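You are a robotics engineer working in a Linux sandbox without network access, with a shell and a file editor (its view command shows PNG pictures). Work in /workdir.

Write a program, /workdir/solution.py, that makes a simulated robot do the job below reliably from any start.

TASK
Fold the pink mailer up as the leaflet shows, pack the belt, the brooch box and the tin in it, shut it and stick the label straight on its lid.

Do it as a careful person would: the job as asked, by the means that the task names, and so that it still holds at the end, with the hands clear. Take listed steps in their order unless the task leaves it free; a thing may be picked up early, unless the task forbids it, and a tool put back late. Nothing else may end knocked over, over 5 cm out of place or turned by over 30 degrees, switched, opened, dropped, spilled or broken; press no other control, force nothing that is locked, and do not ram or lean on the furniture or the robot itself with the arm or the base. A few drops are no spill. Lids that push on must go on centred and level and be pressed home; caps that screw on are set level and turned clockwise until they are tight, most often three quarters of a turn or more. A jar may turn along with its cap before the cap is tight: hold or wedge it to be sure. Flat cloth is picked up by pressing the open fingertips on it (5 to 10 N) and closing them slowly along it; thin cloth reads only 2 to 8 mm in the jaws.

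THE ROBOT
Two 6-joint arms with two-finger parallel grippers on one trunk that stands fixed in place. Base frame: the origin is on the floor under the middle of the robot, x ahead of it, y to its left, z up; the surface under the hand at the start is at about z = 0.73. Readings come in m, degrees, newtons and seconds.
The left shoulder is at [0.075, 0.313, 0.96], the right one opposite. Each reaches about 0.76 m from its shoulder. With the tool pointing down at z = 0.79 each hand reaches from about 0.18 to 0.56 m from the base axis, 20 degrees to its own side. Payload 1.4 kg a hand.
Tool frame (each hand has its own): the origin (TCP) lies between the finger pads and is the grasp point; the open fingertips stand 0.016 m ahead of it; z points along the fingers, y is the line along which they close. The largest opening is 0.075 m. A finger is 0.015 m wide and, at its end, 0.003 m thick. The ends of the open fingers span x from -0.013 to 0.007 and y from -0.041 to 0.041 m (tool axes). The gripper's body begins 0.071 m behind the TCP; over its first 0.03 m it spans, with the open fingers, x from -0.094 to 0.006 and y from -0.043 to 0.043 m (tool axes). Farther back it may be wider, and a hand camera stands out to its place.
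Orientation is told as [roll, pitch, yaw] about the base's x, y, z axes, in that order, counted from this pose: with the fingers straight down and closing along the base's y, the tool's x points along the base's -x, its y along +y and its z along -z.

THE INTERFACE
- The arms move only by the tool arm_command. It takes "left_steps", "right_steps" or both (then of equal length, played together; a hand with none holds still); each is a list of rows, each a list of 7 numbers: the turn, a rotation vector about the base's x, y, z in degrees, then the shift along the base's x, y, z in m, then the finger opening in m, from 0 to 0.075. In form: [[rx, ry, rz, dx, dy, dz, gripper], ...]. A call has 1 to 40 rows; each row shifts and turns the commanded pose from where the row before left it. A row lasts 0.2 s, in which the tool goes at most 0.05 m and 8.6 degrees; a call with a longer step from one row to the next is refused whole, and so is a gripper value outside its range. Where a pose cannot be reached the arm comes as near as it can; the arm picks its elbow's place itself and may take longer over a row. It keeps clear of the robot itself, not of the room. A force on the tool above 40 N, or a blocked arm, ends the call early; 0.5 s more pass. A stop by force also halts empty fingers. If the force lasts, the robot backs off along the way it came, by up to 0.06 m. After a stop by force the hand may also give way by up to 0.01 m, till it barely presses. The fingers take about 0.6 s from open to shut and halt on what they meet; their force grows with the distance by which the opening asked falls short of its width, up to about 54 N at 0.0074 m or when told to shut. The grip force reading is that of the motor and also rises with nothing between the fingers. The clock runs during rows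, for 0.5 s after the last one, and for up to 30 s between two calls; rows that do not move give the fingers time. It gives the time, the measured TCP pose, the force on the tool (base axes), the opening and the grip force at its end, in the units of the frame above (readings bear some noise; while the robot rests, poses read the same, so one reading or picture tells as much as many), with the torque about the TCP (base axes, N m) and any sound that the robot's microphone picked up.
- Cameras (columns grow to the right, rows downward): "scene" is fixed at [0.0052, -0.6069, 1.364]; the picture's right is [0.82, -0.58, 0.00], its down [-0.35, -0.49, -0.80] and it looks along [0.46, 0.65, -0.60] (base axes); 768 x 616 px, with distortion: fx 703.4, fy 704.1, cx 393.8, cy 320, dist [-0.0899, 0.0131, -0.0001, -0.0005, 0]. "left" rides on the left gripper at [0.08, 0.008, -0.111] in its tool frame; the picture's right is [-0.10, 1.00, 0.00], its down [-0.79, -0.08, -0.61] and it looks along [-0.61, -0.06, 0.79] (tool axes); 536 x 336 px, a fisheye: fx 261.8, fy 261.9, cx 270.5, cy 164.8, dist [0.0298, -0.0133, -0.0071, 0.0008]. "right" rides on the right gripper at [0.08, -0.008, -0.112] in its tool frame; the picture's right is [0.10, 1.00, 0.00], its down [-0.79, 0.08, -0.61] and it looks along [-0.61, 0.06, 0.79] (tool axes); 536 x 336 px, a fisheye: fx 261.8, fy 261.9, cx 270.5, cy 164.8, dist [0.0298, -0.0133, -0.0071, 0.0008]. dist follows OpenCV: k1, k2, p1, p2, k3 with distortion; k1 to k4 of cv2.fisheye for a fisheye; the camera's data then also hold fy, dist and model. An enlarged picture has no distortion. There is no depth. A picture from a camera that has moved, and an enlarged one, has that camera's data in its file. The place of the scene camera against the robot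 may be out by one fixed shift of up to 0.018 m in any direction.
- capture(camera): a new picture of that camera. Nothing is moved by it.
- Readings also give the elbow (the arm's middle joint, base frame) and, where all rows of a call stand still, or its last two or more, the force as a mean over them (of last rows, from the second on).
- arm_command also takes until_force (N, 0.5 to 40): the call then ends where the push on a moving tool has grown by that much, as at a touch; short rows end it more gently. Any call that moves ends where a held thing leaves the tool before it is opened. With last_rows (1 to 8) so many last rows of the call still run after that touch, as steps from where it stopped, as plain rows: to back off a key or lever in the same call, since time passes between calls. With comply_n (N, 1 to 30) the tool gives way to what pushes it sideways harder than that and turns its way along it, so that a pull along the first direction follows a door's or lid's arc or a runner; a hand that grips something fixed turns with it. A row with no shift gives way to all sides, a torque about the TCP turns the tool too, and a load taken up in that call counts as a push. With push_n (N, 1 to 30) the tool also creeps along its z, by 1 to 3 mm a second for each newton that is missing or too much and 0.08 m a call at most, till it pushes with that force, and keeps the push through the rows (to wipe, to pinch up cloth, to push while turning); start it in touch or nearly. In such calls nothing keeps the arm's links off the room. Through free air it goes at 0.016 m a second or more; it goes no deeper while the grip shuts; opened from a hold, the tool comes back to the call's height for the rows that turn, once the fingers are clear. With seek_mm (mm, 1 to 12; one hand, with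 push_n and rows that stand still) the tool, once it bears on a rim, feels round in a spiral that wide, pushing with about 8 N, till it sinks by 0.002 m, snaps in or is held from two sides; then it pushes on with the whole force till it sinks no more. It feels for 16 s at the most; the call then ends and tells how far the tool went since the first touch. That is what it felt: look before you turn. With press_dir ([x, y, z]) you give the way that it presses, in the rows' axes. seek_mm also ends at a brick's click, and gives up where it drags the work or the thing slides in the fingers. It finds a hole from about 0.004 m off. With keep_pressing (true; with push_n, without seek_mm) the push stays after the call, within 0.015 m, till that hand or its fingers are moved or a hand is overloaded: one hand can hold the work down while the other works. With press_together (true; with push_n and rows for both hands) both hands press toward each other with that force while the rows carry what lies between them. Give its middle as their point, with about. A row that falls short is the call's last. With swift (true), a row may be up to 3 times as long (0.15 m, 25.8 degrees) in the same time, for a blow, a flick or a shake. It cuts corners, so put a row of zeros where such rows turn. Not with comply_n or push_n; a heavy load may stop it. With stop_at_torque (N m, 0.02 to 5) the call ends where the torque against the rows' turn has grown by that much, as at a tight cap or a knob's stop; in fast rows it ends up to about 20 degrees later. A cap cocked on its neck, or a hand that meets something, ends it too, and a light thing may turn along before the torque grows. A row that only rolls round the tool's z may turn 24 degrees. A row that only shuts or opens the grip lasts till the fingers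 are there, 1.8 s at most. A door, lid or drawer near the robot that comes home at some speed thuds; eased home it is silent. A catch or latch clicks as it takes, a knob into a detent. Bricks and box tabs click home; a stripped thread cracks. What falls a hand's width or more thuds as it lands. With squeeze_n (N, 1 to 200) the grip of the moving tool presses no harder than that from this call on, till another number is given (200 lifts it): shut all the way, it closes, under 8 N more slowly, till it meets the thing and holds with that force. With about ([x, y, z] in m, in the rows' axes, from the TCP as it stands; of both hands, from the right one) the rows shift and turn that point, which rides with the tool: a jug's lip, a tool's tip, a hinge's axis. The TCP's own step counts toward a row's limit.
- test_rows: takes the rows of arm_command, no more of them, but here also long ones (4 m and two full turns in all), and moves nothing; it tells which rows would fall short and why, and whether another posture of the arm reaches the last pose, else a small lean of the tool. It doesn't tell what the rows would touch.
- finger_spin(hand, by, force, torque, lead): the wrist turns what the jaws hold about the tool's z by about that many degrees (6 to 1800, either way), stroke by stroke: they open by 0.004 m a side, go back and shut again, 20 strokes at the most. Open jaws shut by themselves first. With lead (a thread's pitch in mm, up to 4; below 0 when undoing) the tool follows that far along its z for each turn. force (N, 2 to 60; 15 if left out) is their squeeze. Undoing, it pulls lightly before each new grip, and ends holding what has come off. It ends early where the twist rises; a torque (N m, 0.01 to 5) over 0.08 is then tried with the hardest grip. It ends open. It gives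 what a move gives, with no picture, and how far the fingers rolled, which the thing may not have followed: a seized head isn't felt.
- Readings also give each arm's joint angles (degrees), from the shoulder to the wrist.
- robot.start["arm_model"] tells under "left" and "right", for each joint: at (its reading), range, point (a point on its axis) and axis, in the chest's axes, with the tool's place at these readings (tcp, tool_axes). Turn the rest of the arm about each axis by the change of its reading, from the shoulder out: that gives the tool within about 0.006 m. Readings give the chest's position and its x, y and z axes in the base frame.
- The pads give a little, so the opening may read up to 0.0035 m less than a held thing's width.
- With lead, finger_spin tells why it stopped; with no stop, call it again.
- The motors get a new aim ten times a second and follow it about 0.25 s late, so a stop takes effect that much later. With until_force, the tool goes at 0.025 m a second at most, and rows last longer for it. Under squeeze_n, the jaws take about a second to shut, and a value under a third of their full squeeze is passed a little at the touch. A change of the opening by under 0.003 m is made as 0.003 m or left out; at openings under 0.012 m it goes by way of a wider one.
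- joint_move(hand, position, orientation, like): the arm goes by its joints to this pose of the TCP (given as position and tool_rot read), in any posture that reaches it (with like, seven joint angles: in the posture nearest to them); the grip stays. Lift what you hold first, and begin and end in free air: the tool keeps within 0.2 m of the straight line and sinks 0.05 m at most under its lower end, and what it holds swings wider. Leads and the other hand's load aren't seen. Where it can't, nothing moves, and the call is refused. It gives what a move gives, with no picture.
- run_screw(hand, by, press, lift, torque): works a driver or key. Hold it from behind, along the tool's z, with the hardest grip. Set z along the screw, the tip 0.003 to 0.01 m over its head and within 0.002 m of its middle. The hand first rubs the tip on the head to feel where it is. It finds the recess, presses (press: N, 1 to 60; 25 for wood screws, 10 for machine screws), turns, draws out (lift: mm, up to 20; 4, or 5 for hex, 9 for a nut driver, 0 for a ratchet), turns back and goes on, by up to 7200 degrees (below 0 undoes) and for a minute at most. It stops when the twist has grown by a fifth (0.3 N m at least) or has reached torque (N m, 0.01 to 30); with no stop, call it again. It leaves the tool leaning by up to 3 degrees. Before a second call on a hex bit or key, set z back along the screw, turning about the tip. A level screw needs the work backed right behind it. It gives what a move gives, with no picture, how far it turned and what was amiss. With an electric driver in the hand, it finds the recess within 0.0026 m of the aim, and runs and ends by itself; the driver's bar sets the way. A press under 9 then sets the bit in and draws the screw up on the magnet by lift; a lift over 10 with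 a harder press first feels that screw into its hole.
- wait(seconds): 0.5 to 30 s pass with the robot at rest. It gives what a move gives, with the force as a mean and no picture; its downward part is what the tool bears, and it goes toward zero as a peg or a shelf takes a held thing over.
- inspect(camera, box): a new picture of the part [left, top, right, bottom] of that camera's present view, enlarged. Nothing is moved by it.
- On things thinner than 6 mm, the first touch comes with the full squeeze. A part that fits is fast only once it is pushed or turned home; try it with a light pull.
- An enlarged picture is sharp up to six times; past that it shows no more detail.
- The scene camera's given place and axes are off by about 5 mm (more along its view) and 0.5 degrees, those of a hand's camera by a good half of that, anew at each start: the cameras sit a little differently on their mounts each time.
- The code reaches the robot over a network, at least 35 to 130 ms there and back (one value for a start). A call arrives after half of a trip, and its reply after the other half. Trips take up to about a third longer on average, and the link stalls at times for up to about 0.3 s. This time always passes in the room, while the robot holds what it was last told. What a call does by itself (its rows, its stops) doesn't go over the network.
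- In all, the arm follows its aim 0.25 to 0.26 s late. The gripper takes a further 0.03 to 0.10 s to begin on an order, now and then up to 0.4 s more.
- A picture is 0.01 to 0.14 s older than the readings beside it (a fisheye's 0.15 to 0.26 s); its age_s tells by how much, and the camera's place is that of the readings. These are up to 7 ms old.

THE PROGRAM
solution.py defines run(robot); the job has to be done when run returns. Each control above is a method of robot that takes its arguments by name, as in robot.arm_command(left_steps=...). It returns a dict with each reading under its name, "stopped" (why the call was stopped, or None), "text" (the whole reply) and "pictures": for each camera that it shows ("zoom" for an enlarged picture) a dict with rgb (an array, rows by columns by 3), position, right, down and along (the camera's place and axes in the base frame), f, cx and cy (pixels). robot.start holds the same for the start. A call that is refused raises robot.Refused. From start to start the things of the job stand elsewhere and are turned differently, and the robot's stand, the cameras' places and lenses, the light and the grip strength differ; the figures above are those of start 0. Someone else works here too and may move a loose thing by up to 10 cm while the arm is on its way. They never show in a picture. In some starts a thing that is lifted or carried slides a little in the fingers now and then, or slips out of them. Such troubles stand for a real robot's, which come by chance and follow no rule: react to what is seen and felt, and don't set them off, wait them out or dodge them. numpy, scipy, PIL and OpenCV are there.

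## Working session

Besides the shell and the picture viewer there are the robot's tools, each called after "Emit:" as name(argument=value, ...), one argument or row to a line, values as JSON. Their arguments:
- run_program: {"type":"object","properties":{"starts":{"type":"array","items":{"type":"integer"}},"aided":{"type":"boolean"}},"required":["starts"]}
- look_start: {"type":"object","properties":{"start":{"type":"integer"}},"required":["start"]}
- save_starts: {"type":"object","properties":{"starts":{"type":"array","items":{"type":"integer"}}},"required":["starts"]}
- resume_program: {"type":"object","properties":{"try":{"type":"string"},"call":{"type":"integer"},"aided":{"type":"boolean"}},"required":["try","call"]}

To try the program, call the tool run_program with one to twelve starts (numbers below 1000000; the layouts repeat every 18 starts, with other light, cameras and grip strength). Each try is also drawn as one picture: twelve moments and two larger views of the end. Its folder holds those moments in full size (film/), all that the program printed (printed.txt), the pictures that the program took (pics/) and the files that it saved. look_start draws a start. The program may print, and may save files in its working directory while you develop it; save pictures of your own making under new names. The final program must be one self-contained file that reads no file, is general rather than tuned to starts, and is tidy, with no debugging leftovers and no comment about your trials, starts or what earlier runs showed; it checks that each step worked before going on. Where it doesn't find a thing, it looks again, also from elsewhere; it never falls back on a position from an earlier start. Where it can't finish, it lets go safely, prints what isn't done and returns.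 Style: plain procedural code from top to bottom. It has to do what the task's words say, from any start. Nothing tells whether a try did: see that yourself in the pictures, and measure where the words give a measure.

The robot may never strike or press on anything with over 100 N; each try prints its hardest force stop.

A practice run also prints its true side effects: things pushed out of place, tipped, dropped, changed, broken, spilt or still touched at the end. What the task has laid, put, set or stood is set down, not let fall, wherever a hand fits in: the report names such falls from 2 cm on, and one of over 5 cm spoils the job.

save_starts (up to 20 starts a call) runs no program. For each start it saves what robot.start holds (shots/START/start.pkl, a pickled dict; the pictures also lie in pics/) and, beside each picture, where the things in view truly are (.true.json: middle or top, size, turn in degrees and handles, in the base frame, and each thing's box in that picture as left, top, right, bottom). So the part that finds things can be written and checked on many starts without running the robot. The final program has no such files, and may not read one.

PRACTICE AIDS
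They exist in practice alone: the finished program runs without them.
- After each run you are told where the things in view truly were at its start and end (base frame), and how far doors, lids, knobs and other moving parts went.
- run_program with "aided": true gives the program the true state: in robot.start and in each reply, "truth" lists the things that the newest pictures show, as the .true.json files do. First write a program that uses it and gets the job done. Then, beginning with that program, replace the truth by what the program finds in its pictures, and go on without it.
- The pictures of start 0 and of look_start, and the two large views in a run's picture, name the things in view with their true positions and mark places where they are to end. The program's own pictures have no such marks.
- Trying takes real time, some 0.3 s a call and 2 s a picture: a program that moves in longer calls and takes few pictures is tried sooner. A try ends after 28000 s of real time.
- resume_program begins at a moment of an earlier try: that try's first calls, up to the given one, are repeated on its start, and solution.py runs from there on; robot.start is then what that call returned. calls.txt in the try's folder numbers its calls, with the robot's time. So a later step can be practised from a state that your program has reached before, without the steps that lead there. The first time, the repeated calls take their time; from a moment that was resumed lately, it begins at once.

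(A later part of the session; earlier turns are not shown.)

```bash
cd /workdir; cat src/80_pack.py src/99_run.py
```

```text
# ---------------------------------------------------------------- packing

# Each thing's width in the jaws, the hand's tilt, where it is set down and to which X it is then pushed.
GOODS = {"brooch box": dict(width=50, tilt=38, spot=(20, 24), push=42),
         "belt": dict(width=52, tilt=36, spot=(-21, 21), push=-38),
         "tin": dict(width=46, tilt=24, spot=(-1, -17), push=None)}
GRIP_HEIGHT = 6.0


def is_packed(name):
    """Inside, and clear of where the lid's flaps come down."""
    x, y, _ = in_mailer(THINGS[name]["foot"])
    return abs(x) < 74 - GOODS[name]["width"] / 2 and GOODS[name]["width"] / 2 - 46 < y < 36


def grip_pose(foot, tilt, heading, gap):
    ahead = along_mailer(cos(heading), sin(heading), 0)
    return pose(foot + GRIP_HEIGHT * UP + tilt / 12 * ahead, slanted(tilt, heading), gap)


def grips(name, foot, tilts, yaw=None):
    """Ways down onto a thing: onto a box by two of its faces, onto the others from any side."""
    square = name == "brooch box" and yaw is not None
    headings = yaw - MAILER["yaw"] + np.arange(0, 360, 90) if square else np.arange(0, 360, 10)
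    for tilt in tilts:
        for heading in sorted(headings, key=lambda a: abs(wrap(a - 90))):
            way = grip_pose(foot, tilt, heading, GOODS[name]["width"] + (12 if is_inside(foot) else 20))
            yield [shifted(way, 55 * UP), shifted(way, 20 * UP), way]


def halfway_place(name, tilt):
    """A free place on the table where a thing can be set down as it is held, and taken again as it has to be."""
    around = outline_points()
    places = plane_grid(STATE["table edge"] + np.arange(60, 400, 30), np.arange(60, 480, 30), MAILER["place"][2]).reshape(-1, 3)
    for foot in sorted(places, key=lambda place: np.linalg.norm(place[:2] - (430, 240))):
        if min(box_gaps(foot, ROOM.values()), np.linalg.norm(around - foot, axis=1).min() - 30) > 55:
            cost, path = least_crowded("left", grips(name, foot, [tilt]))
            if cost < 40:
                return path[-1]
    raise Failed(f"there is no free place for the {name}")


def pick(name, path):
    """Go down onto a thing, making sure on the way that it is still there, and lift it."""
    hand = "left"
    enter(hand, path)
    settle(hand)
    was, across = THINGS[name], path[0]["R"][:, 1]
    view = take(hand)
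    keep("thing", [view])  #dev
    if not spot(name, [view], was["foot"], 24) or np.linalg.norm(THINGS[name]["foot"] - was["foot"]) > 20:
        raise Failed(f"the {name} is not where it was")
    path = [shifted(way, (THINGS[name]["foot"] - was["foot"]) @ across * across) for way in path]
    ARM[hand]["way_out"] = path[::-1]
    move({hand: path[1]}, speed=12)
    settle(hand)
    move({hand: path[2]}, speed=4, rest=0)
    move({hand: shifted(path[2], gap=GOODS[name]["width"], shut=0)}, rest=5, squeeze_n=20)
    snap(hand); show(hand, f"grip {read_gap(hand):.1f}")  #dev
    if not -9 < read_gap(hand) - GOODS[name]["width"] < 3:
        raise Failed(f"the {name} was not gripped squarely")
    move({hand: shifted(path[0], gap=read_gap(hand), shut=0)}, speed=10, rest=0)
    ARM[hand]["way_out"] = []
    return path[2]


def put(name, down):
    """Carry what the left hand holds to a pose, set it down and open the fingers."""
    hand, width = "left", read_gap("left")
    down = dict(down, gap=width, shut=0)
    travel(hand, shifted(down, along_mailer(0, -8, 85)), bulk=24)
    settle(hand)
    snap(hand); show(hand, f"over {read_gap(hand):.1f}")  #dev
    if read_gap(hand) < width - 12:
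        raise Failed(f"the {name} slipped out of the fingers")
    free = pose(down["p"], down["R"], width + 7)
    ARM[hand]["way_out"] = [free, shifted(free, 55 * UP), shifted(free, along_mailer(0, -8, 85))]
    move({hand: [shifted(down, 55 * UP), shifted(down, 8 * UP)]}, speed=8, rest=0)
    move({hand: shifted(down, -1 * UP, force=-2 * UP)}, speed=2, push=1)
    snap(hand); show(hand, "down"); things()  #dev
    move({hand: [free, free, shifted(free, 24 * UP)]}, speed=6, rest=0, squeeze_n=200)
    THINGS[name] = dict(THINGS[name], foot=on_ground(down["p"]))


def push_aside(name, down, width):
    """The hand does not fit beside a side wall, so a thing is pushed there with the shut fingers."""
    goods, hand = GOODS[name], "left"
    s = np.sign(goods["push"])
    behind = shifted(down, along_mailer(-s * (width / 2 + 11), 0, 1), gap=0.0)
    end = shifted(behind, along_mailer(goods["push"] - goods["spot"][0] + s * 8, 0, 0))
    back = shifted(end, along_mailer(-s * 6, 0, 0))
    move({hand: [shifted(down, 24 * UP, gap=0.0), shifted(behind, 23 * UP)]}, speed=10, rest=0)
    ARM[hand]["way_out"] = [back, shifted(back, along_mailer(0, -6, 75))]
    move({hand: [behind, end, end, back]}, speed=5, rest=0)


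def pack(name):
    """A thing that cannot be taken at the tilt at which it goes into the mailer is first moved to a handier place."""
    goods, thing = GOODS[name], THINGS[name]
    STATE["at work on"] = ("tray", *GOODS)
    ROOM.pop(name, None)
    cost, path = least_crowded("left", grips(name, thing["foot"], goods["tilt"] + vec(0, 4, -4, 8, 12), thing["yaw"]))
    direct = cost < 450
    if not direct:
        path = roomiest("left", grips(name, thing["foot"], range(0, 53, 4), thing["yaw"]))
    note("room", "left", cost)  #dev
    tilt = np.degrees(np.arccos(-path[0]["R"][2, 2]))
    down = (grip_pose(on_mailer(*goods["spot"], CARD), np.clip(tilt, goods["tilt"], goods["tilt"] + 8), 90, 0) if direct
            else halfway_place(name, tilt))
    taken, width = pick(name, path), read_gap("left")
    try:
        put(name, down)
    except Failed:
        if read_gap("left") > width - 12 and not ARM["left"]["way_out"]:
            put(name, taken)
        raise
    if direct and goods["push"]:
        push_aside(name, down, width)
    release("left")
    snap("left"); things()  #dev


# ---------------------------------------------------------------- the lid

def lid_work():
    """Paths by which the right hand takes the upright lid by its edge, over its flat wing and clear of the tuck flap."""
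    across, up, _ = panel_axes("lid")

    def path(pitch, y, flip):
        way = pose(on_mailer(*on_panel("lid", 63, y)), tool(-cos(pitch) * across - sin(pitch) * up, flip * up), 36)
        return [shifted(way, -82 * way["R"][:, 2]), shifted(way, -40 * way["R"][:, 2]), way]

    return work("right", [path(pitch, y, flip) for pitch, y in ((22, 146), (30, 145), (38, 143), (46, 150)) for flip in (1, -1)],
                shapes=[folded({"tuck": angle}, ("lid", "right lid wing")) for angle in (fold("tuck"), 60, 120)])


def pinch_tuck(hand):
    """Take the folded tuck flap, and so keep the lid upright."""
    s = SIDE[hand]
    across, along, face = panel_axes("tuck")

    def path(slant, flip):
        z = -s * sin(slant) * across - cos(slant) * along
        way = pose(on_mailer(*on_panel("tuck", s * 35, 240)), tool(z, flip * cross(z, face)), 30)
        return [shifted(way, -62 * way["R"][:, 2]), way]

    pinch(hand, roomiest(hand, (path(slant, flip) for slant in (45, 35, 55, 25, 65) for flip in (1, -1)),
                         [folded(without=("tuck",))]))
    bear(hand, 5, on_mailer(*on_panel("lid", s * 20, 218.5)))


def tuck_is_folded():
    return fold("tuck") > 52


def wing_is_folded(hand):
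    return fold(hand + " lid wing") > 86.5


def fold_tuck_and_left_wing():
    """The tuck flap is left short of square, so that its spring will hold the lid shut."""
    pinch("right", best_path(lid_work()))
    bear("right", 10)
    look("lid", "tuck", "left lid wing")
    if not tuck_is_folded():
        fold_flap("left", "tuck", (-30, 218.5), 122, (6, 3), 45)
        look("lid", "tuck")
    if tuck_is_folded() and not wing_is_folded("left"):
        fold_flap("left", "left lid wing", (-77.5, 168), 165 if fold("left lid wing") < 70 else 170, (2.3, 1.2))


def fold_right_wing():
    pinch_tuck("left")
    look("lid", "tuck", "right lid wing")
    fold_flap("right", "right lid wing", (77.5, 168), 165 if fold("right lid wing") < 70 else 170, (2.6, 1.2))


def shut_path(tuck, swing, flip, first_tilt):
    """One finger bends the tuck flap in, the other leads the lid down behind it and presses it home."""
    hinge = on_panel("lid", 0, 115)

    def ray(angle):
        return vec(0, -sin(angle), cos(angle))

    def way(behind, tilt, gap, force):
        R = tool(cos(swing) * ray(180 + tilt) - sin(swing) * X_AXIS, flip * X_AXIS)
        return pose(on_mailer(*(behind + gap / 2 * ray(90 + tilt))), R, gap, along_mailer(0, *force))

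    def both(lid, tuck, tilt, force, wider=0.0, rise=0.0):
        corner = hinge + 103.5 * ray(lid)
        ahead = corner + 37 * ray(lid + tuck) + CARD / 2 * ray(lid + tuck - 90)
        line, back = ray(90 + tilt), ray(lid - 90)
        gap = wider + (CARD / 2 - (ahead - corner) @ back) / (-line @ back)
        return way(ahead - gap * line + rise * UP, tilt, gap, force)

    def one(lid, tilt, gap, force=3.5):
        return way(hinge + 72 * ray(lid) + CARD / 2 * ray(lid - 90), tilt, gap, (0, -force))

    return [both(0, tuck, first_tilt, (0, 0), 10, 35), both(0, tuck, first_tilt, (0, 0), 10, 6), both(0, tuck, first_tilt, (0, 0), 8),
            both(0, 90, first_tilt, (0, -4), 6), both(0, 105, first_tilt, (0.3, -4.5), 5), both(2, 122, first_tilt, (0.3, -4.5)),
            *(both(lid, np.interp(lid, (0, 60), (122, 114)), np.interp(lid, (0, 60), (first_tilt, 30)),
                   (-np.interp(lid, (15, 40), (2, 0)), np.interp(lid, (15, 45), (-4.5, -2.5))))
              for lid in (10, 20, 30, 40, 50, 58, 64, 69)),
            one(71, 15, 44), one(74, 0, 48), one(82, 0, 52), one(90, 0, 52), one(90, 0, 52, 9)]


def lid_is_shut():
    return fold("lid") + fold("back wall") > 174


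def shut_work(tuck):
    return work("right", [shut_path(tuck, swing, flip, tilt) for tilt in (-14, -6) for swing in (0, 15, 30) for flip in (1, -1)])


def closing_works():
    """What the hands have to do once the sides are locked."""
    puts = [grip_pose(on_mailer(*goods["spot"], CARD), goods["tilt"], 90, goods["width"]) for goods in GOODS.values()]
    return [lid_work(), work("left", [puts + [shifted(puts[0], 85 * UP)]]), shut_work(68), label_work()]


def shut_lid():
    path = best_path(shut_work(fold("tuck")))
    enter("right", path)
    move({"right": path[1]}, speed=8)
    settle("right")
    for first, last in ((2, 6), (6, 8), (8, 11), (11, 14), (14, 16), (16, 18), (18, 19)):
        move({"right": path[first:last]}, speed=7, push=2)
        closeup(); show("right", f"lid {read_gap('right'):.1f}")  #dev
    release("right", [slack(path[-1]), slack(path[-1], 150)])
    MAILER["folds"].update({"lid": 90.0, "tuck": 90.0})


# ---------------------------------------------------------------- the label

LABEL_SPOT, LID_TOP = 23.0, 62.5
LABEL_FREE = 60.0       # how much of the label hangs from the fingertips
SHUT = dict.fromkeys(("lid", "tuck", "left lid wing", "right lid wing"), 90.0)


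def label_is_on():
    x, y, z = in_mailer(THINGS["label"]["foot"])
    return abs(x - LABEL_SPOT) < 25 and abs(y) < 16 and abs(z - LID_TOP) < 8


def label_axes(yaw, pitch, swing, flip):
    """Tool axes with the jaws' plane sloping down along a label."""
    T = turn(yaw * UP) @ turn(-pitch * X_AXIS)
    z = T @ vec(-sin(swing), cos(swing), 0)
    return axes(z, flip * cross(z, T[:, 2]))


def label_pick(swing, flip):
    """(cost, path) onto the label's free end; the flatter the fingers lie, the less they bend it."""
    label = THINGS["label"]
    T, choices = turn(label["yaw"] * UP), []
    for pitch in (32, 40, 48, 56):
        way = pose(label["foot"] + T @ vec(0, 38 - LABEL_FREE, 3), label_axes(label["yaw"], pitch, swing, flip), 26 + (pitch - 32) / 2)
        path = [shifted(way, T @ vec(0, -35, -4)), shifted(way, -4 * UP), way, shifted(way, 62 * UP, gap=0.0)]
        choices.append((least_crowded("right", [path], [folded(SHUT)], [])[0] + 0.6 * (pitch - 32) ** 2 + 0.04 * swing ** 2, path))
    return min(choices, key=lambda choice: choice[0])


def label_work():
    """Paths that take the label, bring its far end and then all of it down on the lid, and back out from under it."""
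    paths, costs = [], []
    furnish()
    STATE["at work on"] = ("feeder",)
    ROOM.pop("label", None)
    takings = {(swing, flip): label_pick(swing, flip) for swing in (0, 15, -15, 30, -30, 45, -45) for flip in (1, -1)}
    STATE["at work on"] = ()
    furnish()
    for (swing, flip), (cost, taking) in takings.items():
        for pitch in (32, 40, 48, 56) if np.isfinite(cost) else ():
            R = label_axes(MAILER["yaw"], pitch, swing, flip)
            path = [pose(on_mailer(LABEL_SPOT - 1, 36 - (LABEL_FREE - 1) * cos(a), LID_TOP + (LABEL_FREE - 1) * sin(a)), R) for a in np.linspace(pitch + 4, 8, 5)]
            paths.append(path + [shifted(path[-1], along_mailer(0, -30, 3), gap=10.0, taking=taking)])
            costs.append(cost + 0.4 * (pitch - 32) ** 2)
    if not paths:
        raise Failed("the label is out of reach")
    return work("right", paths, shapes=[folded(SHUT)], tolls=np.array(costs))


def stick_label():
    look_for("label", "right", [THINGS["feeder"]["foot"]] * 2)
    THINGS["feeder"] = THINGS["label"]
    job = label_work()
    place, yaw, _ = find_place([[job]], toll=400)
    if not is_here(place, yaw):
        return drag(place, yaw, (62, 45), LID_TOP)
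    *lay, out = best_path(job)
    ready, under, grip, lifted = out["taking"]
    STATE["at work on"] = ("feeder", "label")
    enter("right", [ready, under, grip])
    settle("right")
    snap("right")  #dev
    move({"right": [under, grip]}, speed=5)
    settle("right")
    move({"right": shifted(grip, gap=0.0)}, rest=4, squeeze_n=200)
    snap("right"); lab("shut")  #dev
    ARM["right"]["way_out"] = []
    move({"right": lifted}, speed=3)
    snap("right"); lab("lifted")  #dev
    left_behind = locate("label", [take("right")], THINGS["label"]["foot"], 7)
    note("left behind", *left_behind.values())  #dev
    if left_behind["clearness"] > 0.7:
        raise Failed("the label stayed on its feeder")
    del ROOM["label"]
    travel("right", shifted(lay[0], 25 * UP), bulk=10)
    settle("right")
    snap("right"); closeup(130); lab("over")  #dev
    move({"right": lay}, speed=3)
    free = shifted(lay[-1], 3 * UP, gap=10.0)
    away = [shifted(out, along_mailer(*step)) for step in ((0, -8, 30), (70, -8, 55), (140, 0, 80))]
    hold("left", [(LABEL_SPOT, 22, LID_TOP)], [free, out, *away], [], 6, (24, 0))
    move({"right": free}, rest=3)
    move({"right": out}, speed=2, rest=0)
    move({"right": away}, rest=0)
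    go_home("right")
    first = ARM["left"]["aim"]
    for y in (8, -6, -20, -32, 33):
        way, last = shifted(first, along_mailer(0, y - 22, 0)), ARM["left"]["aim"]
        move({"left": [slack(last), slack(last, 7), slack(way, 7)]}, speed=6, rest=0)
        ARM["left"]["way_out"] = [slack(way), slack(way, 8), slack(way, 25)]
        land("left", way)
    release("left")
    closeup(130); lab("end")  #dev
    look_for("label", "left", [on_mailer(LABEL_SPOT, 0, LID_TOP)] * 2)


# ---------------------------------------------------------------- the job

def repeat(step, is_done, panels, tries):
    """Work at a step, look at what came of it, and go on till it is done."""
    STATE.update(drags=0, caution=0)
    for _ in range(tries):
        if is_done():
            return
        try:
            step()
        except Failed as trouble:
            print("Trouble:", trouble)
            note("TROUBLE", trouble)  #dev
        withdraw()
        look(*panels)
    if not is_done():
        raise Failed("it did not work in several tries")


def get_ready():
    calibrate()
    survey()


def do_front_wall():
    repeat(raise_front_wall, lambda: fold("front wall") > 77, ["front wall"], 7)


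def do_back_wall():
    repeat(raise_back_wall, lambda: fold("back wall") > 70, ["front wall", "back wall", "lid"], 7)


def do_right_ears():
    repeat(lambda: fold_ears("right"), lambda: ears_are_in("right"), ["front wall", "back wall", *ears("right")], 4)


def do_left_ears():
    repeat(lambda: fold_ears("left"), lambda: ears_are_in("left"), ["front wall", "back wall", *ears("left")], 4)


def do_left_side():
    repeat(fold_left_side, lambda: side_is_locked("left"), ["back wall", "left back ear", *side_panels("left")], 4)


def do_right_side():
    repeat(fold_right_side, lambda: side_is_locked("right"), side_panels("right"), 3)


def do_packing():
    for name in GOODS:
        for attempt in range(7):
            here, inside = THINGS[name]["foot"], on_mailer(0, 0, CARD)
            look_for(name, "left", [here, inside, (here + inside) / 2, THINGS["tray"]["foot"], here + (60, 90, 0), here - (60, 90, 0)])
            if is_packed(name):
                break
            if attempt == 6:
                raise Failed(f"the {name} is not in the mailer")
            try:
                pack(name)
            except Failed as trouble:
                print("Trouble:", trouble)
                note("TROUBLE", trouble)  #dev
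                release("left")
            STATE["at work on"] = ()
    withdraw()
    look("lid")


def do_left_flaps():
    repeat(fold_tuck_and_left_wing, lambda: tuck_is_folded() and wing_is_folded("left"), ["lid", "tuck", "left lid wing"], 4)


def do_right_wing():
    repeat(fold_right_wing, lambda: wing_is_folded("right"), ["lid", "tuck", "right lid wing"], 3)


def do_lid():
    repeat(shut_lid, lid_is_shut, ["lid", "tuck"], 2)


def do_label():
    repeat(stick_label, label_is_on, [], 4)


STEPS = [get_ready, do_front_wall, do_back_wall, do_right_ears, do_left_ears, do_left_side, do_right_side, do_packing,
         do_left_flaps, do_right_wing, do_lid, do_label]
```

```bash
cd /workdir; cat src/60_moves.py src/70_place.py
```

```text
# ---------------------------------------------------------------- ways of handling the card
# A hand that is at work has a way out, by which it leaves when it is done or when something goes wrong.

def tool(z, x):
    """Tool axes from directions in the mailer's frame."""
    return axes(along_mailer(*z), along_mailer(*x))


def slanted(tilt, heading, roll=0.0):
    """Tool axes that point down and, by the tilt, along a heading in the mailer's frame (0 is X, 90 is Y)."""
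    out = vec(cos(heading), sin(heading), 0)
    R = tool(sin(tilt) * out - cos(tilt) * UP, -out)
    return turn(roll * R[:, 2]) @ R


def overhang(R, thickness=3.0):
    """How far the lowest corner of a fingertip lies under the middle of its end."""
    return 4.0 * abs(R[2, 0]) + thickness * abs(R[2, 1])


def shifted(way, shift=(0, 0, 0), **changes):
    return {**way, "p": way["p"] + shift, **changes}


def slack(way, rise=0.0):
    return shifted(way, rise * UP, force=np.zeros(3), torque=np.zeros(3))


def carried(way, place, yaw):
    """A waypoint as it is when the mailer has gone to another place."""
    T = turn((yaw - MAILER["yaw"]) * UP)
    return {**way, "p": place + (way["p"] - MAILER["place"]) @ T.T, "R": T @ way["R"], "force": way["force"] @ T.T}


def pause(seconds):
    STATE["reply"] = STATE["robot"].wait(seconds=seconds)


def enter(hand, path, bulk=0.0):
    """Go to the beginning of a path, which is also the way out."""
    travel(hand, path[0], rest=0, bulk=bulk)
    ARM[hand]["way_out"] = path[::-1]


def release(hand, way_out=None):
    """Ease off, open as far as on the way in, and leave."""
    way, out = ARM[hand]["aim"], way_out or ARM[hand]["way_out"]
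    ARM[hand]["way_out"] = []
    if out:
        out = out[np.argmin([np.linalg.norm(w["p"] - way["p"]) for w in out]):]
        out = [pose(w["p"], w["R"], w["gap"]) for w in out]
        opened = pose(way["p"], way["R"], out[0]["gap"])
        if opened["gap"] > way.get("shut", way["gap"]) + 3:
            move({hand: slack(way)}, push=3, rest=0)
            out = [opened, opened] + out
        move({hand: out}, speed=11, rest=0, squeeze_n=200)


def withdraw():
    """Both hands let go, the one that holds the mailer down last, and go home."""
    order = sorted(HANDS, key=lambda hand: ARM[hand].get("holding", False))
    for hand in order:
        release(hand)
        ARM[hand]["holding"] = False
    STATE["at work on"] = ()
    for hand in order[::-1]:
        go_home(hand)


def go_home(hand):
    way = ARM[hand]["aim"]
    if np.linalg.norm(way["p"] - home(hand)["p"]) > 15:
        travel(hand, home(hand), rest=0)
    if not ARM[hand]["exact"]:
        jump(hand, home(hand))


def land(hand, way):
    """From above a place, come down gently and then press as the waypoint says."""
    move({hand: slack(way, 5)}, speed=8, rest=0)
    move({hand: [slack(way, -1.5), shifted(way, force=-4 * UP)]}, speed=1.5, push=1, rest=0)
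    move({hand: way}, push=3)


def press_on(hand, way, force):
    enter(hand, [slack(way, 25), slack(way, 8), slack(way)])
    land(hand, shifted(way, force=-force * UP))
    show(hand, "press")  #dev


def hold(hand, spots, beside, folds, force=18.0, gaps=(60, 40, 0)):
    """Press the mailer down at one of some spots, out of the way of the other hand and of the coming folds."""
    best, least = None, np.inf
    for rank, gap in enumerate(gaps):
        level = (np.abs(JAW_LINE[:, 2]) < 0.02) | (gap == 0)
        for spot in spots:
            k = knot((*spot, CARD)[:3], -UP, [{}, *folds], -force * UP, gap, only=level & (POINTING[:, 2] < -0.55))
            stances, cost, _ = knot_costs(hand, k, beside)
            way = knot_pose(k, stances)
            cost = cost + crowding(hand, slack(way, 25), k["shapes"][:1], beside[:1]) + 60 * rank
            cost = cost + 0.01 * np.degrees(np.arccos(-POINTING[stances, 2])) ** 2
            if len(cost) and cost.min() < least:
                best, least = knot_pose(k, stances[cost.argmin()]), cost.min()
    note("hold", hand, least)  #dev
    if best is None:
        raise Failed(f"there is no room for the {hand} hand to hold the mailer")
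    press_on(hand, best, force)
    ARM[hand]["holding"] = True


def pinch(hand, path):
    """Go in along a path and shut the fingers on the faces of a panel."""
    enter(hand, path)
    settle(hand)
    move({hand: path[1:]}, speed=10)
    settle(hand)
    move({hand: shifted(path[-1], gap=CARD, shut=0)}, rest=3, squeeze_n=200)
    show(hand, f"pinched {read_gap(hand):.1f}")  #dev
    if not 1 < read_gap(hand) < 5:
        raise Failed(f"the {hand} hand did not get hold of the card")
    ARM[hand]["holding"] = True


def bear(hand, force, point=None):
    """Bear down on what a hand has pinched, as if at another point if one is given."""
    way = ARM[hand]["aim"]
    lever = np.zeros(3) if point is None else point - way["p"]
    move({hand: shifted(way, force=-force * UP, torque=cross(lever, -force * UP) / 1000)}, push=2.5, rest=0)


def softness(hand, direction):
    """Millimetres by which the fingertips give to a newton."""
    slopes = direction @ jacobian(hand, ARM[hand]["q"])[:3]
    return float((np.degrees(slopes) / 1000 / STIFFNESS) @ slopes)


def follow(hand, path, hinge, axis, most=3.0):
    """Push a flap round its crease, as hard as it takes to keep up with the waypoints. A pinching hand bears the push."""
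    holder, extra, moved = other(hand), 0.0, np.zeros(3)
    grip, (p0, R0) = ARM[holder]["aim"], true_pose(holder)
    for aim in path:
        lag, aimed = 0.0, cross(axis, contact(aim) - hinge)
        for _ in range(3):
            way = shifted(aim, moved, force=turn(-lag / 2 * axis) @ (aim["force"] + extra * unit(aimed)))
            if "shut" in grip:
                back = -0.8 * way["force"] * (1, 1, 0)
                brace = dict(grip, force=grip["force"] + back, torque=cross(way["p"] - grip["p"], back) / 1000)
                move({hand: way, holder: brace}, speed=8, push=2, rest=0)
                p, R = true_pose(holder)
                moved = p + R @ R0.T @ (hinge - p0) - hinge
            else:
                move({hand: way}, speed=6, push=2, rest=0)
            p, R = true_pose(hand)
            got = cross(axis, contact(dict(way, p=p, R=R)) - hinge - moved)
            lag = angle_of(got @ aimed, cross(got, aimed) @ axis)
            note(f"lag {lag:.0f} r {np.linalg.norm(got):.0f} extra {extra:.1f} moved {moved.round()}", tstr())  #dev
            behind = np.radians(lag) * np.linalg.norm(aimed)
            last, extra = extra, float(np.clip(extra + 0.7 * behind / softness(hand, unit(aimed)), -0.7, most))
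            if lag < 10 or last == most:
                break
        if lag > 45:
            raise Failed(f"a flap does not give way to the {hand} hand")


def fold_flap(hand, name, spot, top, forces, reach=42):
    """Fold a flap over with the shut fingers, while the other hand holds the mailer. The spot is on its crease."""
    start, hinge, frame = fold(name), on_panel(name, *spot), panel_axes(name, {name: 0})
    out, face = PANELS[name]["out"] @ frame, frame[2]

    def at(angle, r=reach, away=0.0, share=1.0, rise=0.0):
        push = -sin(angle) * out + cos(angle) * face
        point = hinge + r * (cos(angle) * out + sin(angle) * face) - (CARD / 2 + away) * push + rise * UP
        force = share * (np.interp(angle, (55, 90), forces) if start < 20 else forces[1])
        return knot(point, push, {name: angle}, force * push, only=POINTING @ push > -0.5, panel=name)

    angles = np.linspace(start, top, int((top - start) / 15) + 2)[1:]
    path = plan(hand, [at(start, reach + 26, 14, 0, 20), at(start, away=12, share=0), at(start, share=0),
                       *(at(angle) for angle in angles)])
    grip = ARM[other(hand)]["aim"]
    enter(hand, path)
    move({hand: path[1]}, speed=10)
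    settle(hand)
    move({hand: path[2]}, speed=6, rest=0)
    follow(hand, path[3:], on_mailer(*hinge), along_mailer(*cross(out, face)))
    pause(2)
    closeup(); show(hand, name)  #dev
    rest = MAILER["folds"][name] = 0.6 * (top - 9)
    back = [slack(way) for way, angle in zip(path[2:], (start, *angles)) if angle > rest - 28][::-1]
    away = least_crowded(hand, ([shifted(back[-1], a * along_mailer(*out) + b * UP)] for a, b in ((35, 15), (20, 25), (8, 25))))[1]
    move({hand: back + (away or []), other(hand): grip}, speed=12, rest=0)
    ARM[hand]["way_out"] = []


# ---------------------------------------------------------------- bringing the mailer to where the hands have room

BEST_PLACE, BEST_YAW = vec(360, -15), -90.0
BASE_CORNERS = [(-70, -56, 0), (70, -56, 0)]


def outline_points():
    return np.vstack([PANELS[name]["cuts"][::3, :2] @ R[:, :2].T + t for name, (R, t) in folded().items()])


def can_slide(outline, place, yaw):
    """Whether the mailer can go straight to a place without brushing anything."""
    places = [(MAILER["place"] + t * (place - MAILER["place"]), MAILER["yaw"] + t * (yaw - MAILER["yaw"])) for t in np.linspace(0, 1, 9)]
    points = np.array([p + outline @ turn(a * UP).T for p, a in places])
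    rooms = (box_gaps(points, [box]).min(1) for box in ROOM.values())
    return all(room.min() > min(room[0] - 2, 10) and room[-1] > min(room[0] - 1, 14) for room in rooms)


def work(hand, paths, holds=(), shapes=(), tolls=0.0):
    """A hand, the paths that it may choose from, and the poses in which the other hand could hold the mailer meanwhile.

    Paths that come close to the card in one of some shapes cost a toll.
    """
    paths = list(paths)
    ways = stacked([stacked(path if len(path) < 5 else path[1:3] + path[4::3] + path[-1:]) for path in paths])
    tolls = tolls + np.zeros(len(paths))
    for frames in shapes:
        tolls += (np.maximum(CARD_ROOM - card_gaps(arm_balls(hand, ways), frames), 0) ** 2).sum(2).max(1)
    order = np.argsort(tolls, kind="stable")
    return dict(hand=hand, paths=[paths[i] for i in order], ways=some(ways, order), holds=holds and stacked(holds), tolls=tolls[order])


def presses(hand, spot, force):
    return [pose(on_mailer(*(*spot, CARD)[:3]), slanted(tilt, 90 + SIDE[hand] * heading, roll), 0, -force * UP)
            for tilt in (12, 34) for heading in (30, 80, 130, 180) for roll in (-60, 0, 60, 180)]


def some(ways, which):
    return {key: value[which] for key, value in ways.items()}


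def choose(job, place, yaw, limit=np.inf):
    """How short of room the hands would be at a work if the mailer lay at a place, and by which path."""
    hand, ways, best = job["hand"], carried(job["ways"], place, yaw), (limit, None)
    reached = np.flatnonzero(inverse(hand, ways["p"], ways["R"])[1].min(1) > 3)
    for first in range(0, len(reached), 12):
        batch = reached[first:first + 12]
        for cost, i in zip(crowding(hand, some(ways, batch), [], []).max(1) + job["tolls"][batch], batch):
            if job["holds"] and cost < best[0] - 10:
                cost += crowding(other(hand), carried(job["holds"], place, yaw), [], [some(ways, (i, k)) for k in (0, -3, -1)]).min()
            if cost < best[0] - 10:
                best = (cost, job["paths"][i])
            if best[0] < 15 + job["tolls"][i]:
                return best
    return best


def best_path(job):
    cost, path = choose(job, MAILER["place"], MAILER["yaw"])
    note("room", job["hand"], cost)  #dev
    if path is None:
        raise Failed(f"there is no room for the {job['hand']} hand to work")
    return path


def find_place(options, supported=BASE_CORNERS, toll=0.0):
    """(place, yaw, number of the option) with the most room for one of some lists of works. A move costs a toll."""
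    outline, here = in_mailer(outline_points()), vec(*MAILER["place"][:2], MAILER["yaw"])
    spots = np.stack(np.meshgrid(np.arange(270, 481, 8), np.arange(-210, 151, 15), np.arange(-130, -49, 8)), -1).reshape(-1, 3)
    spots = np.vstack([here, spots])
    costs = (((spots - (*BEST_PLACE, BEST_YAW)) / (10, 25, 4)) ** 2).sum(1) + 0.05 * np.linalg.norm(spots - here, axis=1)
    costs[1:] += toll + 200 * STATE["drags"]
    least, best = 1500.0 + 200 * STATE["drags"], None
    for i in np.argsort(costs):
        if costs[i] >= least:
            break
        place, yaw = vec(*spots[i, :2], MAILER["place"][2]), float(spots[i, 2])
        if (place + supported @ turn(yaw * UP).T)[:, 0].min() > STATE["table edge"] + 6 * (i > 0) and can_slide(outline, place, yaw):
            for number, works in enumerate(options):
                cost = costs[i] + 30 * number
                for job in works:
                    cost += choose(job, place, yaw, least - cost + 1)[0] if cost < least else 0
                if cost < least:
                    least, best = cost, (place, yaw, number)
    if best is None:
        raise Failed("there is no place where the hands have room")
    note("place", least, *best)  #dev
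    return best


def is_here(place, yaw):
    return np.linalg.norm(place - MAILER["place"]) < 1 and abs(yaw - MAILER["yaw"]) < 1


def slide(hand, place, yaw):
    """Move the mailer by a wall that the hand has pinched."""
    way = slack(ARM[hand]["aim"])
    goal = carried(way, place, yaw)
    move({hand: [way, slack(way, 2), slack(goal, 2), goal]}, speed=10, spin=3)
    ARM[hand]["way_out"] = [carried(w, place, yaw) for w in ARM[hand]["way_out"]]
    MAILER.update(place=place, yaw=yaw)


def front_pinches(hand, place, yaw, angle=90.0):
    """Paths onto the front wall from the hand's own side, each with its pose at the place where the mailer is to go."""
    s, lean = SIDE[hand], turn((angle - 90) * along_mailer(-1, 0, 0))
    for tilt in (38, 30, 22, 46):
        for x in (38, 30):
            way = pose(on_mailer(s * x, -54 - 34.5 * cos(angle), 36 * sin(angle)), lean @ slanted(tilt, 90 + 90 * s), 32)
            yield [shifted(way, 45 * UP), way, carried(shifted(way, force=-10 * UP), place, yaw)]


def front_holds(hands=HANDS):
    return [work(hand, front_pinches(hand, MAILER["place"], MAILER["yaw"], 80)) for hand in hands]


def hands_for_front():
    """The hands that have room to take the front wall where it now is."""
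    return [job["hand"] for job in front_holds(HANDS[::-1]) if choose(job, MAILER["place"], MAILER["yaw"], 900)[1]]


def hold_front(hands, place, yaw):
    """Pinch the front wall with the first of the hands that has room, set it upright and slide the mailer to a place."""
    plans = [(*least_crowded(hand, front_pinches(hand, place, yaw, fold("front wall")), [], []), hand) for hand in hands]
    _, path, hand = min(plans, key=lambda plan: plan[0])
    note("room", hand, _)  #dev
    if path is None:
        raise Failed("there is no room to take hold of the front wall")
    go_home(other(hand))
    pinch(hand, path[:2])
    set_front_upright(hand)
    slide(hand, place, yaw)
    return hand


def set_front_upright(hand, angle=90.0):
    way, upright = ARM[hand]["aim"], turn((fold("front wall") - angle) * along_mailer(1, 0, 0))
    crease = on_mailer(0, -54, CARD / 2)
    move({hand: dict(way, p=crease + upright @ (way["p"] - crease), R=upright @ way["R"])}, spin=3, rest=0)
    MAILER["folds"]["front wall"] = 90.0


def drag(place, yaw, spreads=(170, 135, 195, 105), height=CARD):
    """Press the shut fingers of both hands on the card, far apart, and move the mailer."""
    force = 6.0
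    choices = {hand: [way for x in spreads for way in presses(hand, (SIDE[hand] * x, 0, height), force)] for hand in HANDS}

    def stroke(way):
        goal = carried(way, place, yaw)
        rub = force * (0.5 * unit(goal["p"] - way["p"] + 1e-6) - UP)
        return [way, dict(way, force=rub), dict(goal, force=rub)]

    def costs(hand, beside):
        ways = stroke(stacked(choices[hand]))
        return np.linspace(0, 30, len(choices[hand])) + sum(
            crowding(hand, way, [folded()] * (i == 0), [stroke(theirs)[i] for theirs in beside]) for i, way in enumerate(ways))

    alone = costs("left", [])
    lefts = np.argsort(alone)[:12]
    pairs = np.array([alone[i] + costs("right", [choices["left"][i]]) for i in lefts])
    note("room both", pairs.min())  #dev
    if np.isinf(pairs.min()):
        raise Failed("there is no room to move the mailer")
    i, k = np.unravel_index(pairs.argmin(), pairs.shape)
    paths = {"left": stroke(choices["left"][lefts[i]]), "right": stroke(choices["right"][k])}
    STATE["drags"] += 1
    for hand, path in paths.items():
        press_on(hand, path[0], force)
    move(paths, speed=6, spin=2, push=2)
    closeup(); show("left", "dragged"); show("right", "dragged")  #dev
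    ends = {hand: slack(dict(path[-1], p=vec(*true_pose(hand)[0][:2], path[-1]["p"][2]))) for hand, path in paths.items()}
    move({hand: [dict(end, force=-force * UP), end, slack(end, 25)] for hand, end in ends.items()}, push=2, speed=8, rest=0)
    for hand in HANDS:
        ARM[hand]["way_out"] = []
    MAILER.update(place=place, yaw=yaw)
```

```bash
cd /workdir; cat src/20_motion.py src/45_look.py src/47_things.py
```

```text
# ---------------------------------------------------------------- moving the arms
# Paths are planned for the true fingertips. The commands differ from them by the calibrated
# errors of the joints, by what the soft joints need to push with a given force, and by their friction.

ARM = {}
# Rows: the joints' offsets, their sag for each N m, and the shift and turn of the camera on its mount.
USUAL_ERRORS = np.array([[0] * 6, [0, 0.06, 0.07, 0.45, 0.4, 0], [0] * 6], float)
ERROR_SPREAD = np.array([[2] * 6, [0, 0.03, 0.05, 0.2, 0.2, 0], [3, 3, 3, 0.3, 0.3, 0.3]])
FLEX = vec(0.06, 0.06, 0.07, 0.45, 0.4, 0.4)             # degrees a N m by which the links give, unseen by the motors
FRICTION = vec(0.2, 0.45, 0.4, 0.35, 0.25, 0.25)       # degrees by which a joint trails its command
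# By how much a command may lead each joint, the fingertips, and these beyond 4 mm a newton, before the arm counts as blocked.
MOST_LAG = vec(7.5, 7.5, 7.5, 11, 11, 11, 112, 38)


def start_arms(robot):
    STATE.update({"robot": robot, "reply": robot.start, "heard": "", "at work on": (), "drags": 0, "caution": 0, "locked": []})
    for hand in HANDS:
        ARM[hand] = dict(zip(("offset", "sag", "mount"), USUAL_ERRORS), way_out=[])
        (p, R), (eye, camera_axes) = read_pose(hand), given_pose(robot.start["pictures"][hand])
        ARM[hand]["camera"] = (R.T @ (eye - p), R.T @ camera_axes)
        restart_arm(hand, 1000 * robot.start[hand + "_finger_gap"])


def pose(p, R, gap=0.0, force=(0, 0, 0), finger=0):
    """A waypoint. With finger +1 or -1, p is the end of that finger's pad instead of the middle."""
    return dict(p=np.asarray(p, float) - finger * gap / 2 * R[..., 1], R=R, gap=float(gap),
                force=np.asarray(force, float), torque=np.zeros(3), finger=finger)


def contact(way):
    return way["p"] + np.asarray(way["finger"] * way["gap"] / 2)[..., None] * way["R"][..., 1]


def read_pose(hand):
    reply = STATE["reply"]
    R = Rotation.from_euler("xyz", reply[hand + "_tool_rot"], degrees=True).as_matrix() @ TOOL_DOWN
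    return 1000 * vec(*reply[hand + "_position"]) + TIP * R[:, 2], R


def given_pose(picture):
    """The place and axes of a camera as its picture tells them."""
    u, _, v = np.linalg.svd(np.array([picture["right"], picture["down"], picture["along"]]).T)
    return 1000 * np.array(picture["position"]), u @ v


def read_joints(hand):
    return inverse(hand, *read_pose(hand))[0]


def joint_error(hand, q, load=0.0):
    """By how much the joints truly stand off their readings, while they push with these torques."""
    return ARM[hand]["offset"] + ARM[hand]["sag"] * gravity_torque(hand, q) - FLEX * load


def true_pose(hand):
    q = read_joints(hand)
    return forward(hand, q + joint_error(hand, q, ARM[hand]["load"]))[:2]


def read_gap(hand):
    return 1000 * STATE["reply"][hand + "_finger_gap"]


def restart_arm(hand, gap, load=0.0):
    """After a stop the arm is commanded to about where it reads, or read while it still bore a load."""
    q = read_joints(hand)
    ARM[hand].update(command=forward(hand, q + FLEX * load)[:2], q=q, drift=np.zeros(6), trim=np.zeros(6), load=0.0, exact=False)
    ARM[hand]["aim"] = pose(*true_pose(hand), min(gap, 75))


def between(a, b, t):
    w = {k: a[k] + t * (b[k] - a[k]) for k in ("p", "gap", "force", "torque", "finger")}
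    return {**b, **w, "R": turn(t * rotvec(b["R"] @ a["R"].T)) @ a["R"]}


def push_torque(hand, q, way):
    """The joints' torques for a waypoint's force; less if the arm would lag so far as to count as blocked."""
    wrench = np.concatenate([np.degrees(way["force"]) / 1000, way["torque"]], -1)
    slopes = jacobian(hand, q, contact(way))
    torque = (wrench[..., None] * slopes).sum(-2)
    lag = torque / STIFFNESS
    tip_lag = np.linalg.norm(slopes[..., :3, :] @ lag[..., None], axis=-2)
    lags = np.concatenate([np.abs(lag), tip_lag, tip_lag - 4 * np.sqrt(dot(way["force"], way["force"]))], -1)
    return torque / np.maximum(1, (lags / MOST_LAG).max(-1, keepdims=True))


def as_commanded(hand, way):
    """The pose that the robot is told for a waypoint, which is the one that its own guard looks at."""
    q = inverse(hand, way["p"], way["R"])[0]
    torque = push_torque(hand, q, way)
    p, R = forward(hand, q - joint_error(hand, q, torque) + torque / STIFFNESS)[:2]
    return {**way, "p": p, "R": R}


def row_to(hand, way):
    """The row of arm_command that takes a hand to a waypoint close by."""
    arm = ARM[hand]
    q, margin = inverse(hand, way["p"], way["R"])
    if margin < 0:
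        raise Failed(f"a place is out of the {hand} arm's reach")
    torque = push_torque(hand, q, way)
    q = q - joint_error(hand, q, torque)
    arm["drift"] = np.clip(arm["drift"] + (q - arm["q"]) / 0.25, -1, 1)
    arm["trim"] = arm["trim"] * np.exp(-np.abs(q - arm["q"]) / 3)
    p, R = forward(hand, q + torque / STIFFNESS + FRICTION * arm["drift"] + arm["trim"])[:2]
    p0, R0 = arm["command"]
    shift = (p - TIP * R[:, 2]) - (p0 - TIP * R0[:, 2])
    arm.update(command=(p, R), aim=way, q=q, load=torque)
    return [*rotvec(R @ R0.T), *(shift / 1000), float(np.clip(way.get("shut", way["gap"]), 0, 75)) / 1000]


def play(ways, **options):
    """Play as many waypoints, a row each, as fit in one call. Gives how many were passed, and any reason to stop."""
    before = {hand: dict(ARM[hand]) for hand in ways[0]}
    steps, numbers = {hand + "_steps": [] for hand in before}, []
    try:
        for number, way in enumerate(ways):
            if len(numbers) > 35:
                break
            rows = [row_to(hand, way[hand]) for hand in before]
            count = int(max(max(np.linalg.norm(r[:3]) / 8.4, np.linalg.norm(r[3:6]) / 0.048) for r in rows)) + 1
            numbers += [number] * count
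            for step, r in zip(steps.values(), rows):
                step += [[float(v) / count for v in r[:6]] + [r[6]]] * count
        verdict = STATE["robot"].test_rows(**steps)["text"]
        if "fall short" in verdict:
            STATE["caution"] += 7
            raise Failed("the arms cannot make a move: " + verdict)
    except Failed:
        ARM.update(before)
        raise
    STATE["reply"] = STATE["robot"].arm_command(**steps, **options)
    STATE["heard"] += STATE["reply"].get("heard") or ""
    stop = STATE["reply"]["stopped"]
    row = re.search(r"row (\d+)", stop or "")
    return numbers[int(row[1]) - 1] if row else numbers[-1] + 1, stop


def spaced(paths, speed, spin, push):
    """The hands' waypoints for each row, at so many mm, degrees and newtons a row."""
    paths = {hand: [ARM[hand]["aim"]] + (path if isinstance(path, list) else [path]) for hand, path in paths.items()}
    longest = max(map(len, paths.values()))
    paths = {hand: path + path[-1:] * (longest - len(path)) for hand, path in paths.items()}
    ways = []
    for i in range(1, longest):
        count = max(max(np.linalg.norm(path[i]["p"] - path[i - 1]["p"]) / speed,
                        np.linalg.norm(rotvec(path[i]["R"] @ path[i - 1]["R"].T)) / spin,
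                        np.linalg.norm(path[i]["force"] - path[i - 1]["force"]) / push,
                        abs(path[i]["gap"] - path[i - 1]["gap"]) / 25) for path in paths.values())
        count = max(1, int(np.ceil(count - 1e-6)))
        ways += [{hand: between(path[i - 1], path[i], (k + 1) / count) for hand, path in paths.items()}
                 for k in range(count)]
    return ways


def move(paths, speed=20.0, spin=6.0, push=4.0, rest=1, patience=2, **options):
    """Lead one hand or both through waypoints. A stop slackens both arms; they go on gently, so many times."""
    ways = spaced(paths, speed, spin, push)
    ways += ways[-1:] * rest
    while ways:
        passed, stop = play(ways, **options)
        ways = ways[passed:]
        if stop:
            note("STOP", stop[:70])  #dev
            aims = {hand: ARM[hand]["aim"] for hand in HANDS}
            for hand, aim in aims.items():
                restart_arm(hand, aim["gap"], ARM[hand]["load"] * (hand not in stop))
                ARM[hand]["aim"]["shut"] = aim.get("shut", aim["gap"])
            patience -= 1
            if patience < 0:
                raise Failed("an arm was stopped: " + stop)
            ways = [{**aims, **way} for way in ways]
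            ways = spaced(ways[0] if ways else aims, 3, 2, 1.5) + ways[1:]


def jump(hand, way):
    """Go by the joints to a pose in free air; this also tells the robot the exact command."""
    q = inverse(hand, way["p"], way["R"])[0]
    q = q - joint_error(hand, q)
    p, R = forward(hand, q)[:2]
    STATE["reply"] = STATE["robot"].joint_move(
        hand=hand, position=[float(v) for v in (p - TIP * R[:, 2]) / 1000],
        orientation=[float(v) for v in Rotation.from_matrix(R @ TOOL_DOWN).as_euler("xyz", degrees=True)],
        like=[float(v) for v in np.insert(q, 2, 0)])
    ARM[hand].update(command=(p, R), aim=dict(way, gap=ARM[hand]["aim"]["gap"]), q=q, drift=np.zeros(6), trim=np.zeros(6),
                     exact=True)


def settle(hand, tolerance=1.0):
    """In free air, nudge the joints until the fingertips are where they are meant to be."""
    for _ in range(4):
        arm = ARM[hand]
        lag = arm["q"] - read_joints(hand)
        slope = jacobian(hand, arm["q"])[:3]
        if np.linalg.norm(slope @ lag) < tolerance:
            break
        large = np.linalg.norm(slope * lag, axis=0) > tolerance / 2
        arm["trim"] = arm["trim"] + np.where(large & (lag * arm["drift"] > 0), lag, 0)
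        arm["drift"] = np.where(large, np.sign(lag), arm["drift"])
        move({hand: arm["aim"]}, rest=0)
    note("settle", hand, _, jacobian(hand, arm["q"])[:3] @ (arm["q"] - read_joints(hand)))  #dev


# ---------------------------------------------------------------- looking at the mailer as it is folded

def view_poses(hand, eye, target):
    """Poses, rolled every way, in which the hand's camera sees a target just over its fingers."""
    place, camera_axes = ARM[hand]["camera"]
    ahead = unit(target - eye)
    aimed = axes(ahead, cross(ahead, Y_AXIS + 0.01)) @ turn(vec(-13, 0, 0)) @ camera_axes.T
    R = np.array([turn(roll * ahead) @ aimed for roll in range(0, 360, 15)])
    return pose(eye - R @ place, R, 75)


def view_from(hand, eyes, target):
    """A picture from the first of some places that the hand's camera can take, or None."""
    for eye in eyes:
        ways = view_poses(hand, eye, target)
        q, margin = inverse(hand, ways["p"], ways["R"])
        fit = np.flatnonzero((margin > 10) & (clearance(hand, ways) > 35))
        if len(fit):
            best = fit[np.abs(q[fit] - ARM[hand]["q"]).sum(1).argmin()]
            travel(hand, pose(ways["p"][best], ways["R"][best], 75), rest=2)
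            return take(hand)
    note("no view", hand, in_mailer(eyes[0]))  #dev
    return None


def mailer_views(hand, higher):
    s = SIDE[hand]
    views = []
    for x, y, z in ((190, -90, 270), (270, 50, 230), (70, -30, 380)):
        eyes = [on_mailer(s * (x + dx), y + dy, z + dz + higher) for dx, dy, dz in
                ((0, 0, 0), (0, 0, 35), (30, 25, 35), (30, -30, 35), (60, 0, 70), (0, 50, 70), (90, -40, 70))]
        views.append(view_from(hand, eyes, on_mailer(0, 15, 55)))
    go_home(hand)
    return [view for view in views if view]


def look(*names):
    """With the hands that are free, find where the mailer lies and how far these panels are folded."""
    for higher in (0, 60, 120):
        views = [view for hand in HANDS if not ARM[hand]["way_out"] for view in mailer_views(hand, higher)]
        if views and fit_mailer(views, names):
            return
    raise Failed("the mailer cannot be made out")


# ---------------------------------------------------------------- finding the other things
# A thing is found where its colour stands out most along its outline. Colours are logarithms, which the light only shifts.

def prism(corners, step, height, colour, yaws=(0,), lean=0.0):
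    """Points round the foot of a thing and their outward normals; with a lean, round a sheet that leans back."""
    x, y, dx, dy = edge_samples([corners], step).T
    T = turn(lean * X_AXIS)
    return dict(points=np.c_[x, y, 0 * x] @ T.T, normals=np.c_[dy, -dx, 0 * x] @ T.T, height=height, colour=colour,
                yaws=np.array(yaws, float), step=step)


def oblong(width, length, front=None):
    front = -length / 2 if front is None else front
    return [(-width / 2, front), (width / 2, front), (width / 2, front + length), (-width / 2, front + length), (-width / 2, front)]


def whiteness(r, g, b):
    return 1.5 * np.minimum(g, b)


SHAPES = {"belt": prism(circle(0, 0, 26, 0, 360, 25), 6, 16, lambda r, g, b: 1.3 * (r - g - (r + g + b) / 6)),
          "tin": prism(circle(0, 0, 23, 0, 360, 25), 6, 16, lambda r, g, b: g - np.maximum(r, b)),
          "brooch box": prism(oblong(50, 44), 6, 16, lambda r, g, b: b - g, range(0, 180, 15)),
          "tray": prism(oblong(110, 260), 14, 12, lambda r, g, b: r - b, range(0, 180, 6)),
          "label": prism(oblong(56, 76), 7, 0, whiteness, range(-140, -39, 10)),
          "leaflet": prism(oblong(420, 297, 0), 20, 0, whiteness, range(-115, -64, 5), 62)}
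ON_PINK = {"belt": lambda r, g, b: r + g - 2 * b, "label": lambda r, g, b: 1.2 * (3 * g - 2 * r)}
THINGS = {}
FEEDER_TOP = 75.5


def standing_out(views, images, shape, spots, width):
    """How well a thing shows at each of some spots (x, y, z, yaw), from 0 to 1, within a width of its outline."""
    c, s = cos(spots[:, None, 3:]), sin(spots[:, None, 3:])
    points, normals = (c * v * (1, 1, 0) + s * cross(UP, v) + v * UP for v in (shape["points"], shape["normals"]))
    points = points + spots[:, None, :3]
    total = weight = 0
    for view, image in zip(views, images):
        rim = points + shape["height"] * UP * (dot(view["eye"] - points, normals) < 0)
        inner, outer = project(view, rim - width * normals), project(view, rim + width * normals)
        seen = (1 - sample(view["behind arms"], inner)) * (1 - sample(view["behind arms"], outer))
        total = total + (np.tanh((sample(image, inner) - sample(image, outer)) / 0.6) * seen).sum(1)
        weight = weight + seen.sum(1)
    return total / np.maximum(weight, 0.7 * len(shape["points"]) * len(views) ** 0.5)


def locate(name, views, middle, reach):
    """The foot, yaw and clearness of a thing, at the best of the places within reach of a middle."""
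    shape = SHAPES[name]
    colour = ON_PINK[name] if name in ON_PINK and is_inside(middle) else shape["colour"]
    images = [colour(*view["tones"].transpose(2, 0, 1)[:3]) for view in views]
    step = shape["step"]
    xs, ys = (m + np.arange(-r, r + 1, step) for m, r in zip(middle, np.broadcast_to(reach, 2)))
    spots = np.stack(np.meshgrid(xs, ys, middle[2:], shape["yaws"]), -1).reshape(-1, 4)
    scores = np.concatenate([standing_out(views, images, shape, part, 0.8 * step)
                             for part in np.array_split(spots, len(spots) // 2000 + 1)])
    spots = spots[np.argsort(-scores)[:12]]
    spin = np.ptp(shape["yaws"][:2]) / step
    moves = np.stack(np.meshgrid((-1, 0, 1), (-1, 0, 1), 0, (-spin, 0, spin)), -1).reshape(-1, 4)
    for size in step * 0.72 ** np.arange(2, 11):
        spots = np.unique((spots[:, None] + size * moves).reshape(-1, 4), axis=0)
        scores = standing_out(views, images, shape, spots, max(1.5 * size, 0.25 * step))
        spots = spots[np.argsort(-scores)[:3]]
    return dict(foot=spots[0, :3], yaw=spots[0, 3], clearness=scores.max())


def furnish():
    """Boxes round the things that the hands and the mailer are to keep clear of."""
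    def box(name, middle, half, lean=0.0):
        R = turn(THINGS[name]["yaw"] * UP) @ turn(lean * X_AXIS)
        return THINGS[name]["foot"] + R @ vec(*middle), R, vec(*half)

    ROOM.clear()
    ROOM.update(tray=box("tray", (0, 0, 6), (55, 130, 6)), leaflet=box("leaflet", (0, 148, -40), (210, 149, 40), 62),
                feeder=box("feeder", (0, 45, -38), (60, 59, 38)))
    if THINGS["label"]["foot"][2] > MAILER["place"][2] + FEEDER_TOP - 5:
        ROOM["label"] = box("label", (0, 0, 0), (28, 38, 1))
    ROOM.update({name: box(name, (0, 0, 8), (23, 23, 8)) for name in GOODS if not is_inside(THINGS[name]["foot"])})


def is_inside(point):
    return (np.abs(in_mailer(point)[:2]) < (82, 54)).all()


def on_ground(point):
    """The point under this one on the tray's floor, on the mailer's base or on the table."""
    in_tray = (np.abs((point - THINGS["tray"]["foot"]) @ turn(THINGS["tray"]["yaw"] * UP))[:2] < (55, 130)).all()
    return vec(*point[:2], MAILER["place"][2] + (6 if in_tray else CARD * is_inside(point)))


def spot(name, views, middle, reach):
    """Note where a thing is, if it shows clearly within reach of a middle."""
    found = locate(name, views, middle, reach) if views else dict(clearness=0)
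    least = 0.55 if name == "label" else 0.2
    if name in GOODS and found["clearness"] > least:
        found = locate(name, views, on_ground(found["foot"]), 6)
    note("spot", name, len(views), *found.values(), off_truth(name, found))  #dev
    if found["clearness"] > least:
        THINGS[name] = found
    return found["clearness"] > least


def view_over(hand, point, height=250):
    out = unit((point - SHOULDER[hand]) * (1, 1, 0))
    view = view_from(hand, [point + (height + up) * UP - back * out for back in (50, 110, 170, 0, 230, 290) for up in (0, 50, -40)], point)
    keep("thing", [view] if view else [])  #dev
    return [view] if view else []


def survey():
    """Find the tray and its things on the left, the label on the right, and the leaflet behind the blank."""
    edge, table = STATE["table edge"], MAILER["place"][2]
    searches = (("left", 300, {"tray": 0, **dict.fromkeys(GOODS, 6)}), ("right", -330, {"label": FEEDER_TOP}))
    ahead = []
    for hand, y, heights in searches:
        views, missing = [], list(heights)
        for dx, dy in ((0, 0), (130, -70), (-90, 90), (130, 120), (-90, -110)):
            views += view_over(hand, vec(edge + 200 + dx, y + dy * np.sign(y), table), 400)
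            if len(views) > 1:
                missing = [name for name in missing if not spot(name, views, vec(edge + 260, y, table + heights[name]), (260, 230))]
            if not missing:
                break
        if missing:
            raise Failed(f"the {missing[0]} was not found")
        ahead += [view_from(hand, [vec(edge + x, 0.5 * y, 1100) for x in (110, 70, 150, 30)], vec(edge + 470, -60, table + 80))]
        go_home(hand)
    if not spot("leaflet", [view for view in ahead if view], vec(edge + 460, -60, table), (100, 300)):
        raise Failed("the leaflet was not found")
    THINGS["feeder"] = THINGS["label"]
    furnish()


def look_for(name, hand, places):
    """Find a thing anew, at the first of some places near which it shows."""
    for place in places:
        views = view_over(hand, place)
        if views and is_inside(place):
            fit_mailer(views, ())
            place = on_mailer(0, 0, in_mailer(place)[2])
        if spot(name, views, place, 60 if is_inside(place) else 150):
            furnish()
            return
    raise Failed(f"the {name} is not to be seen")
```

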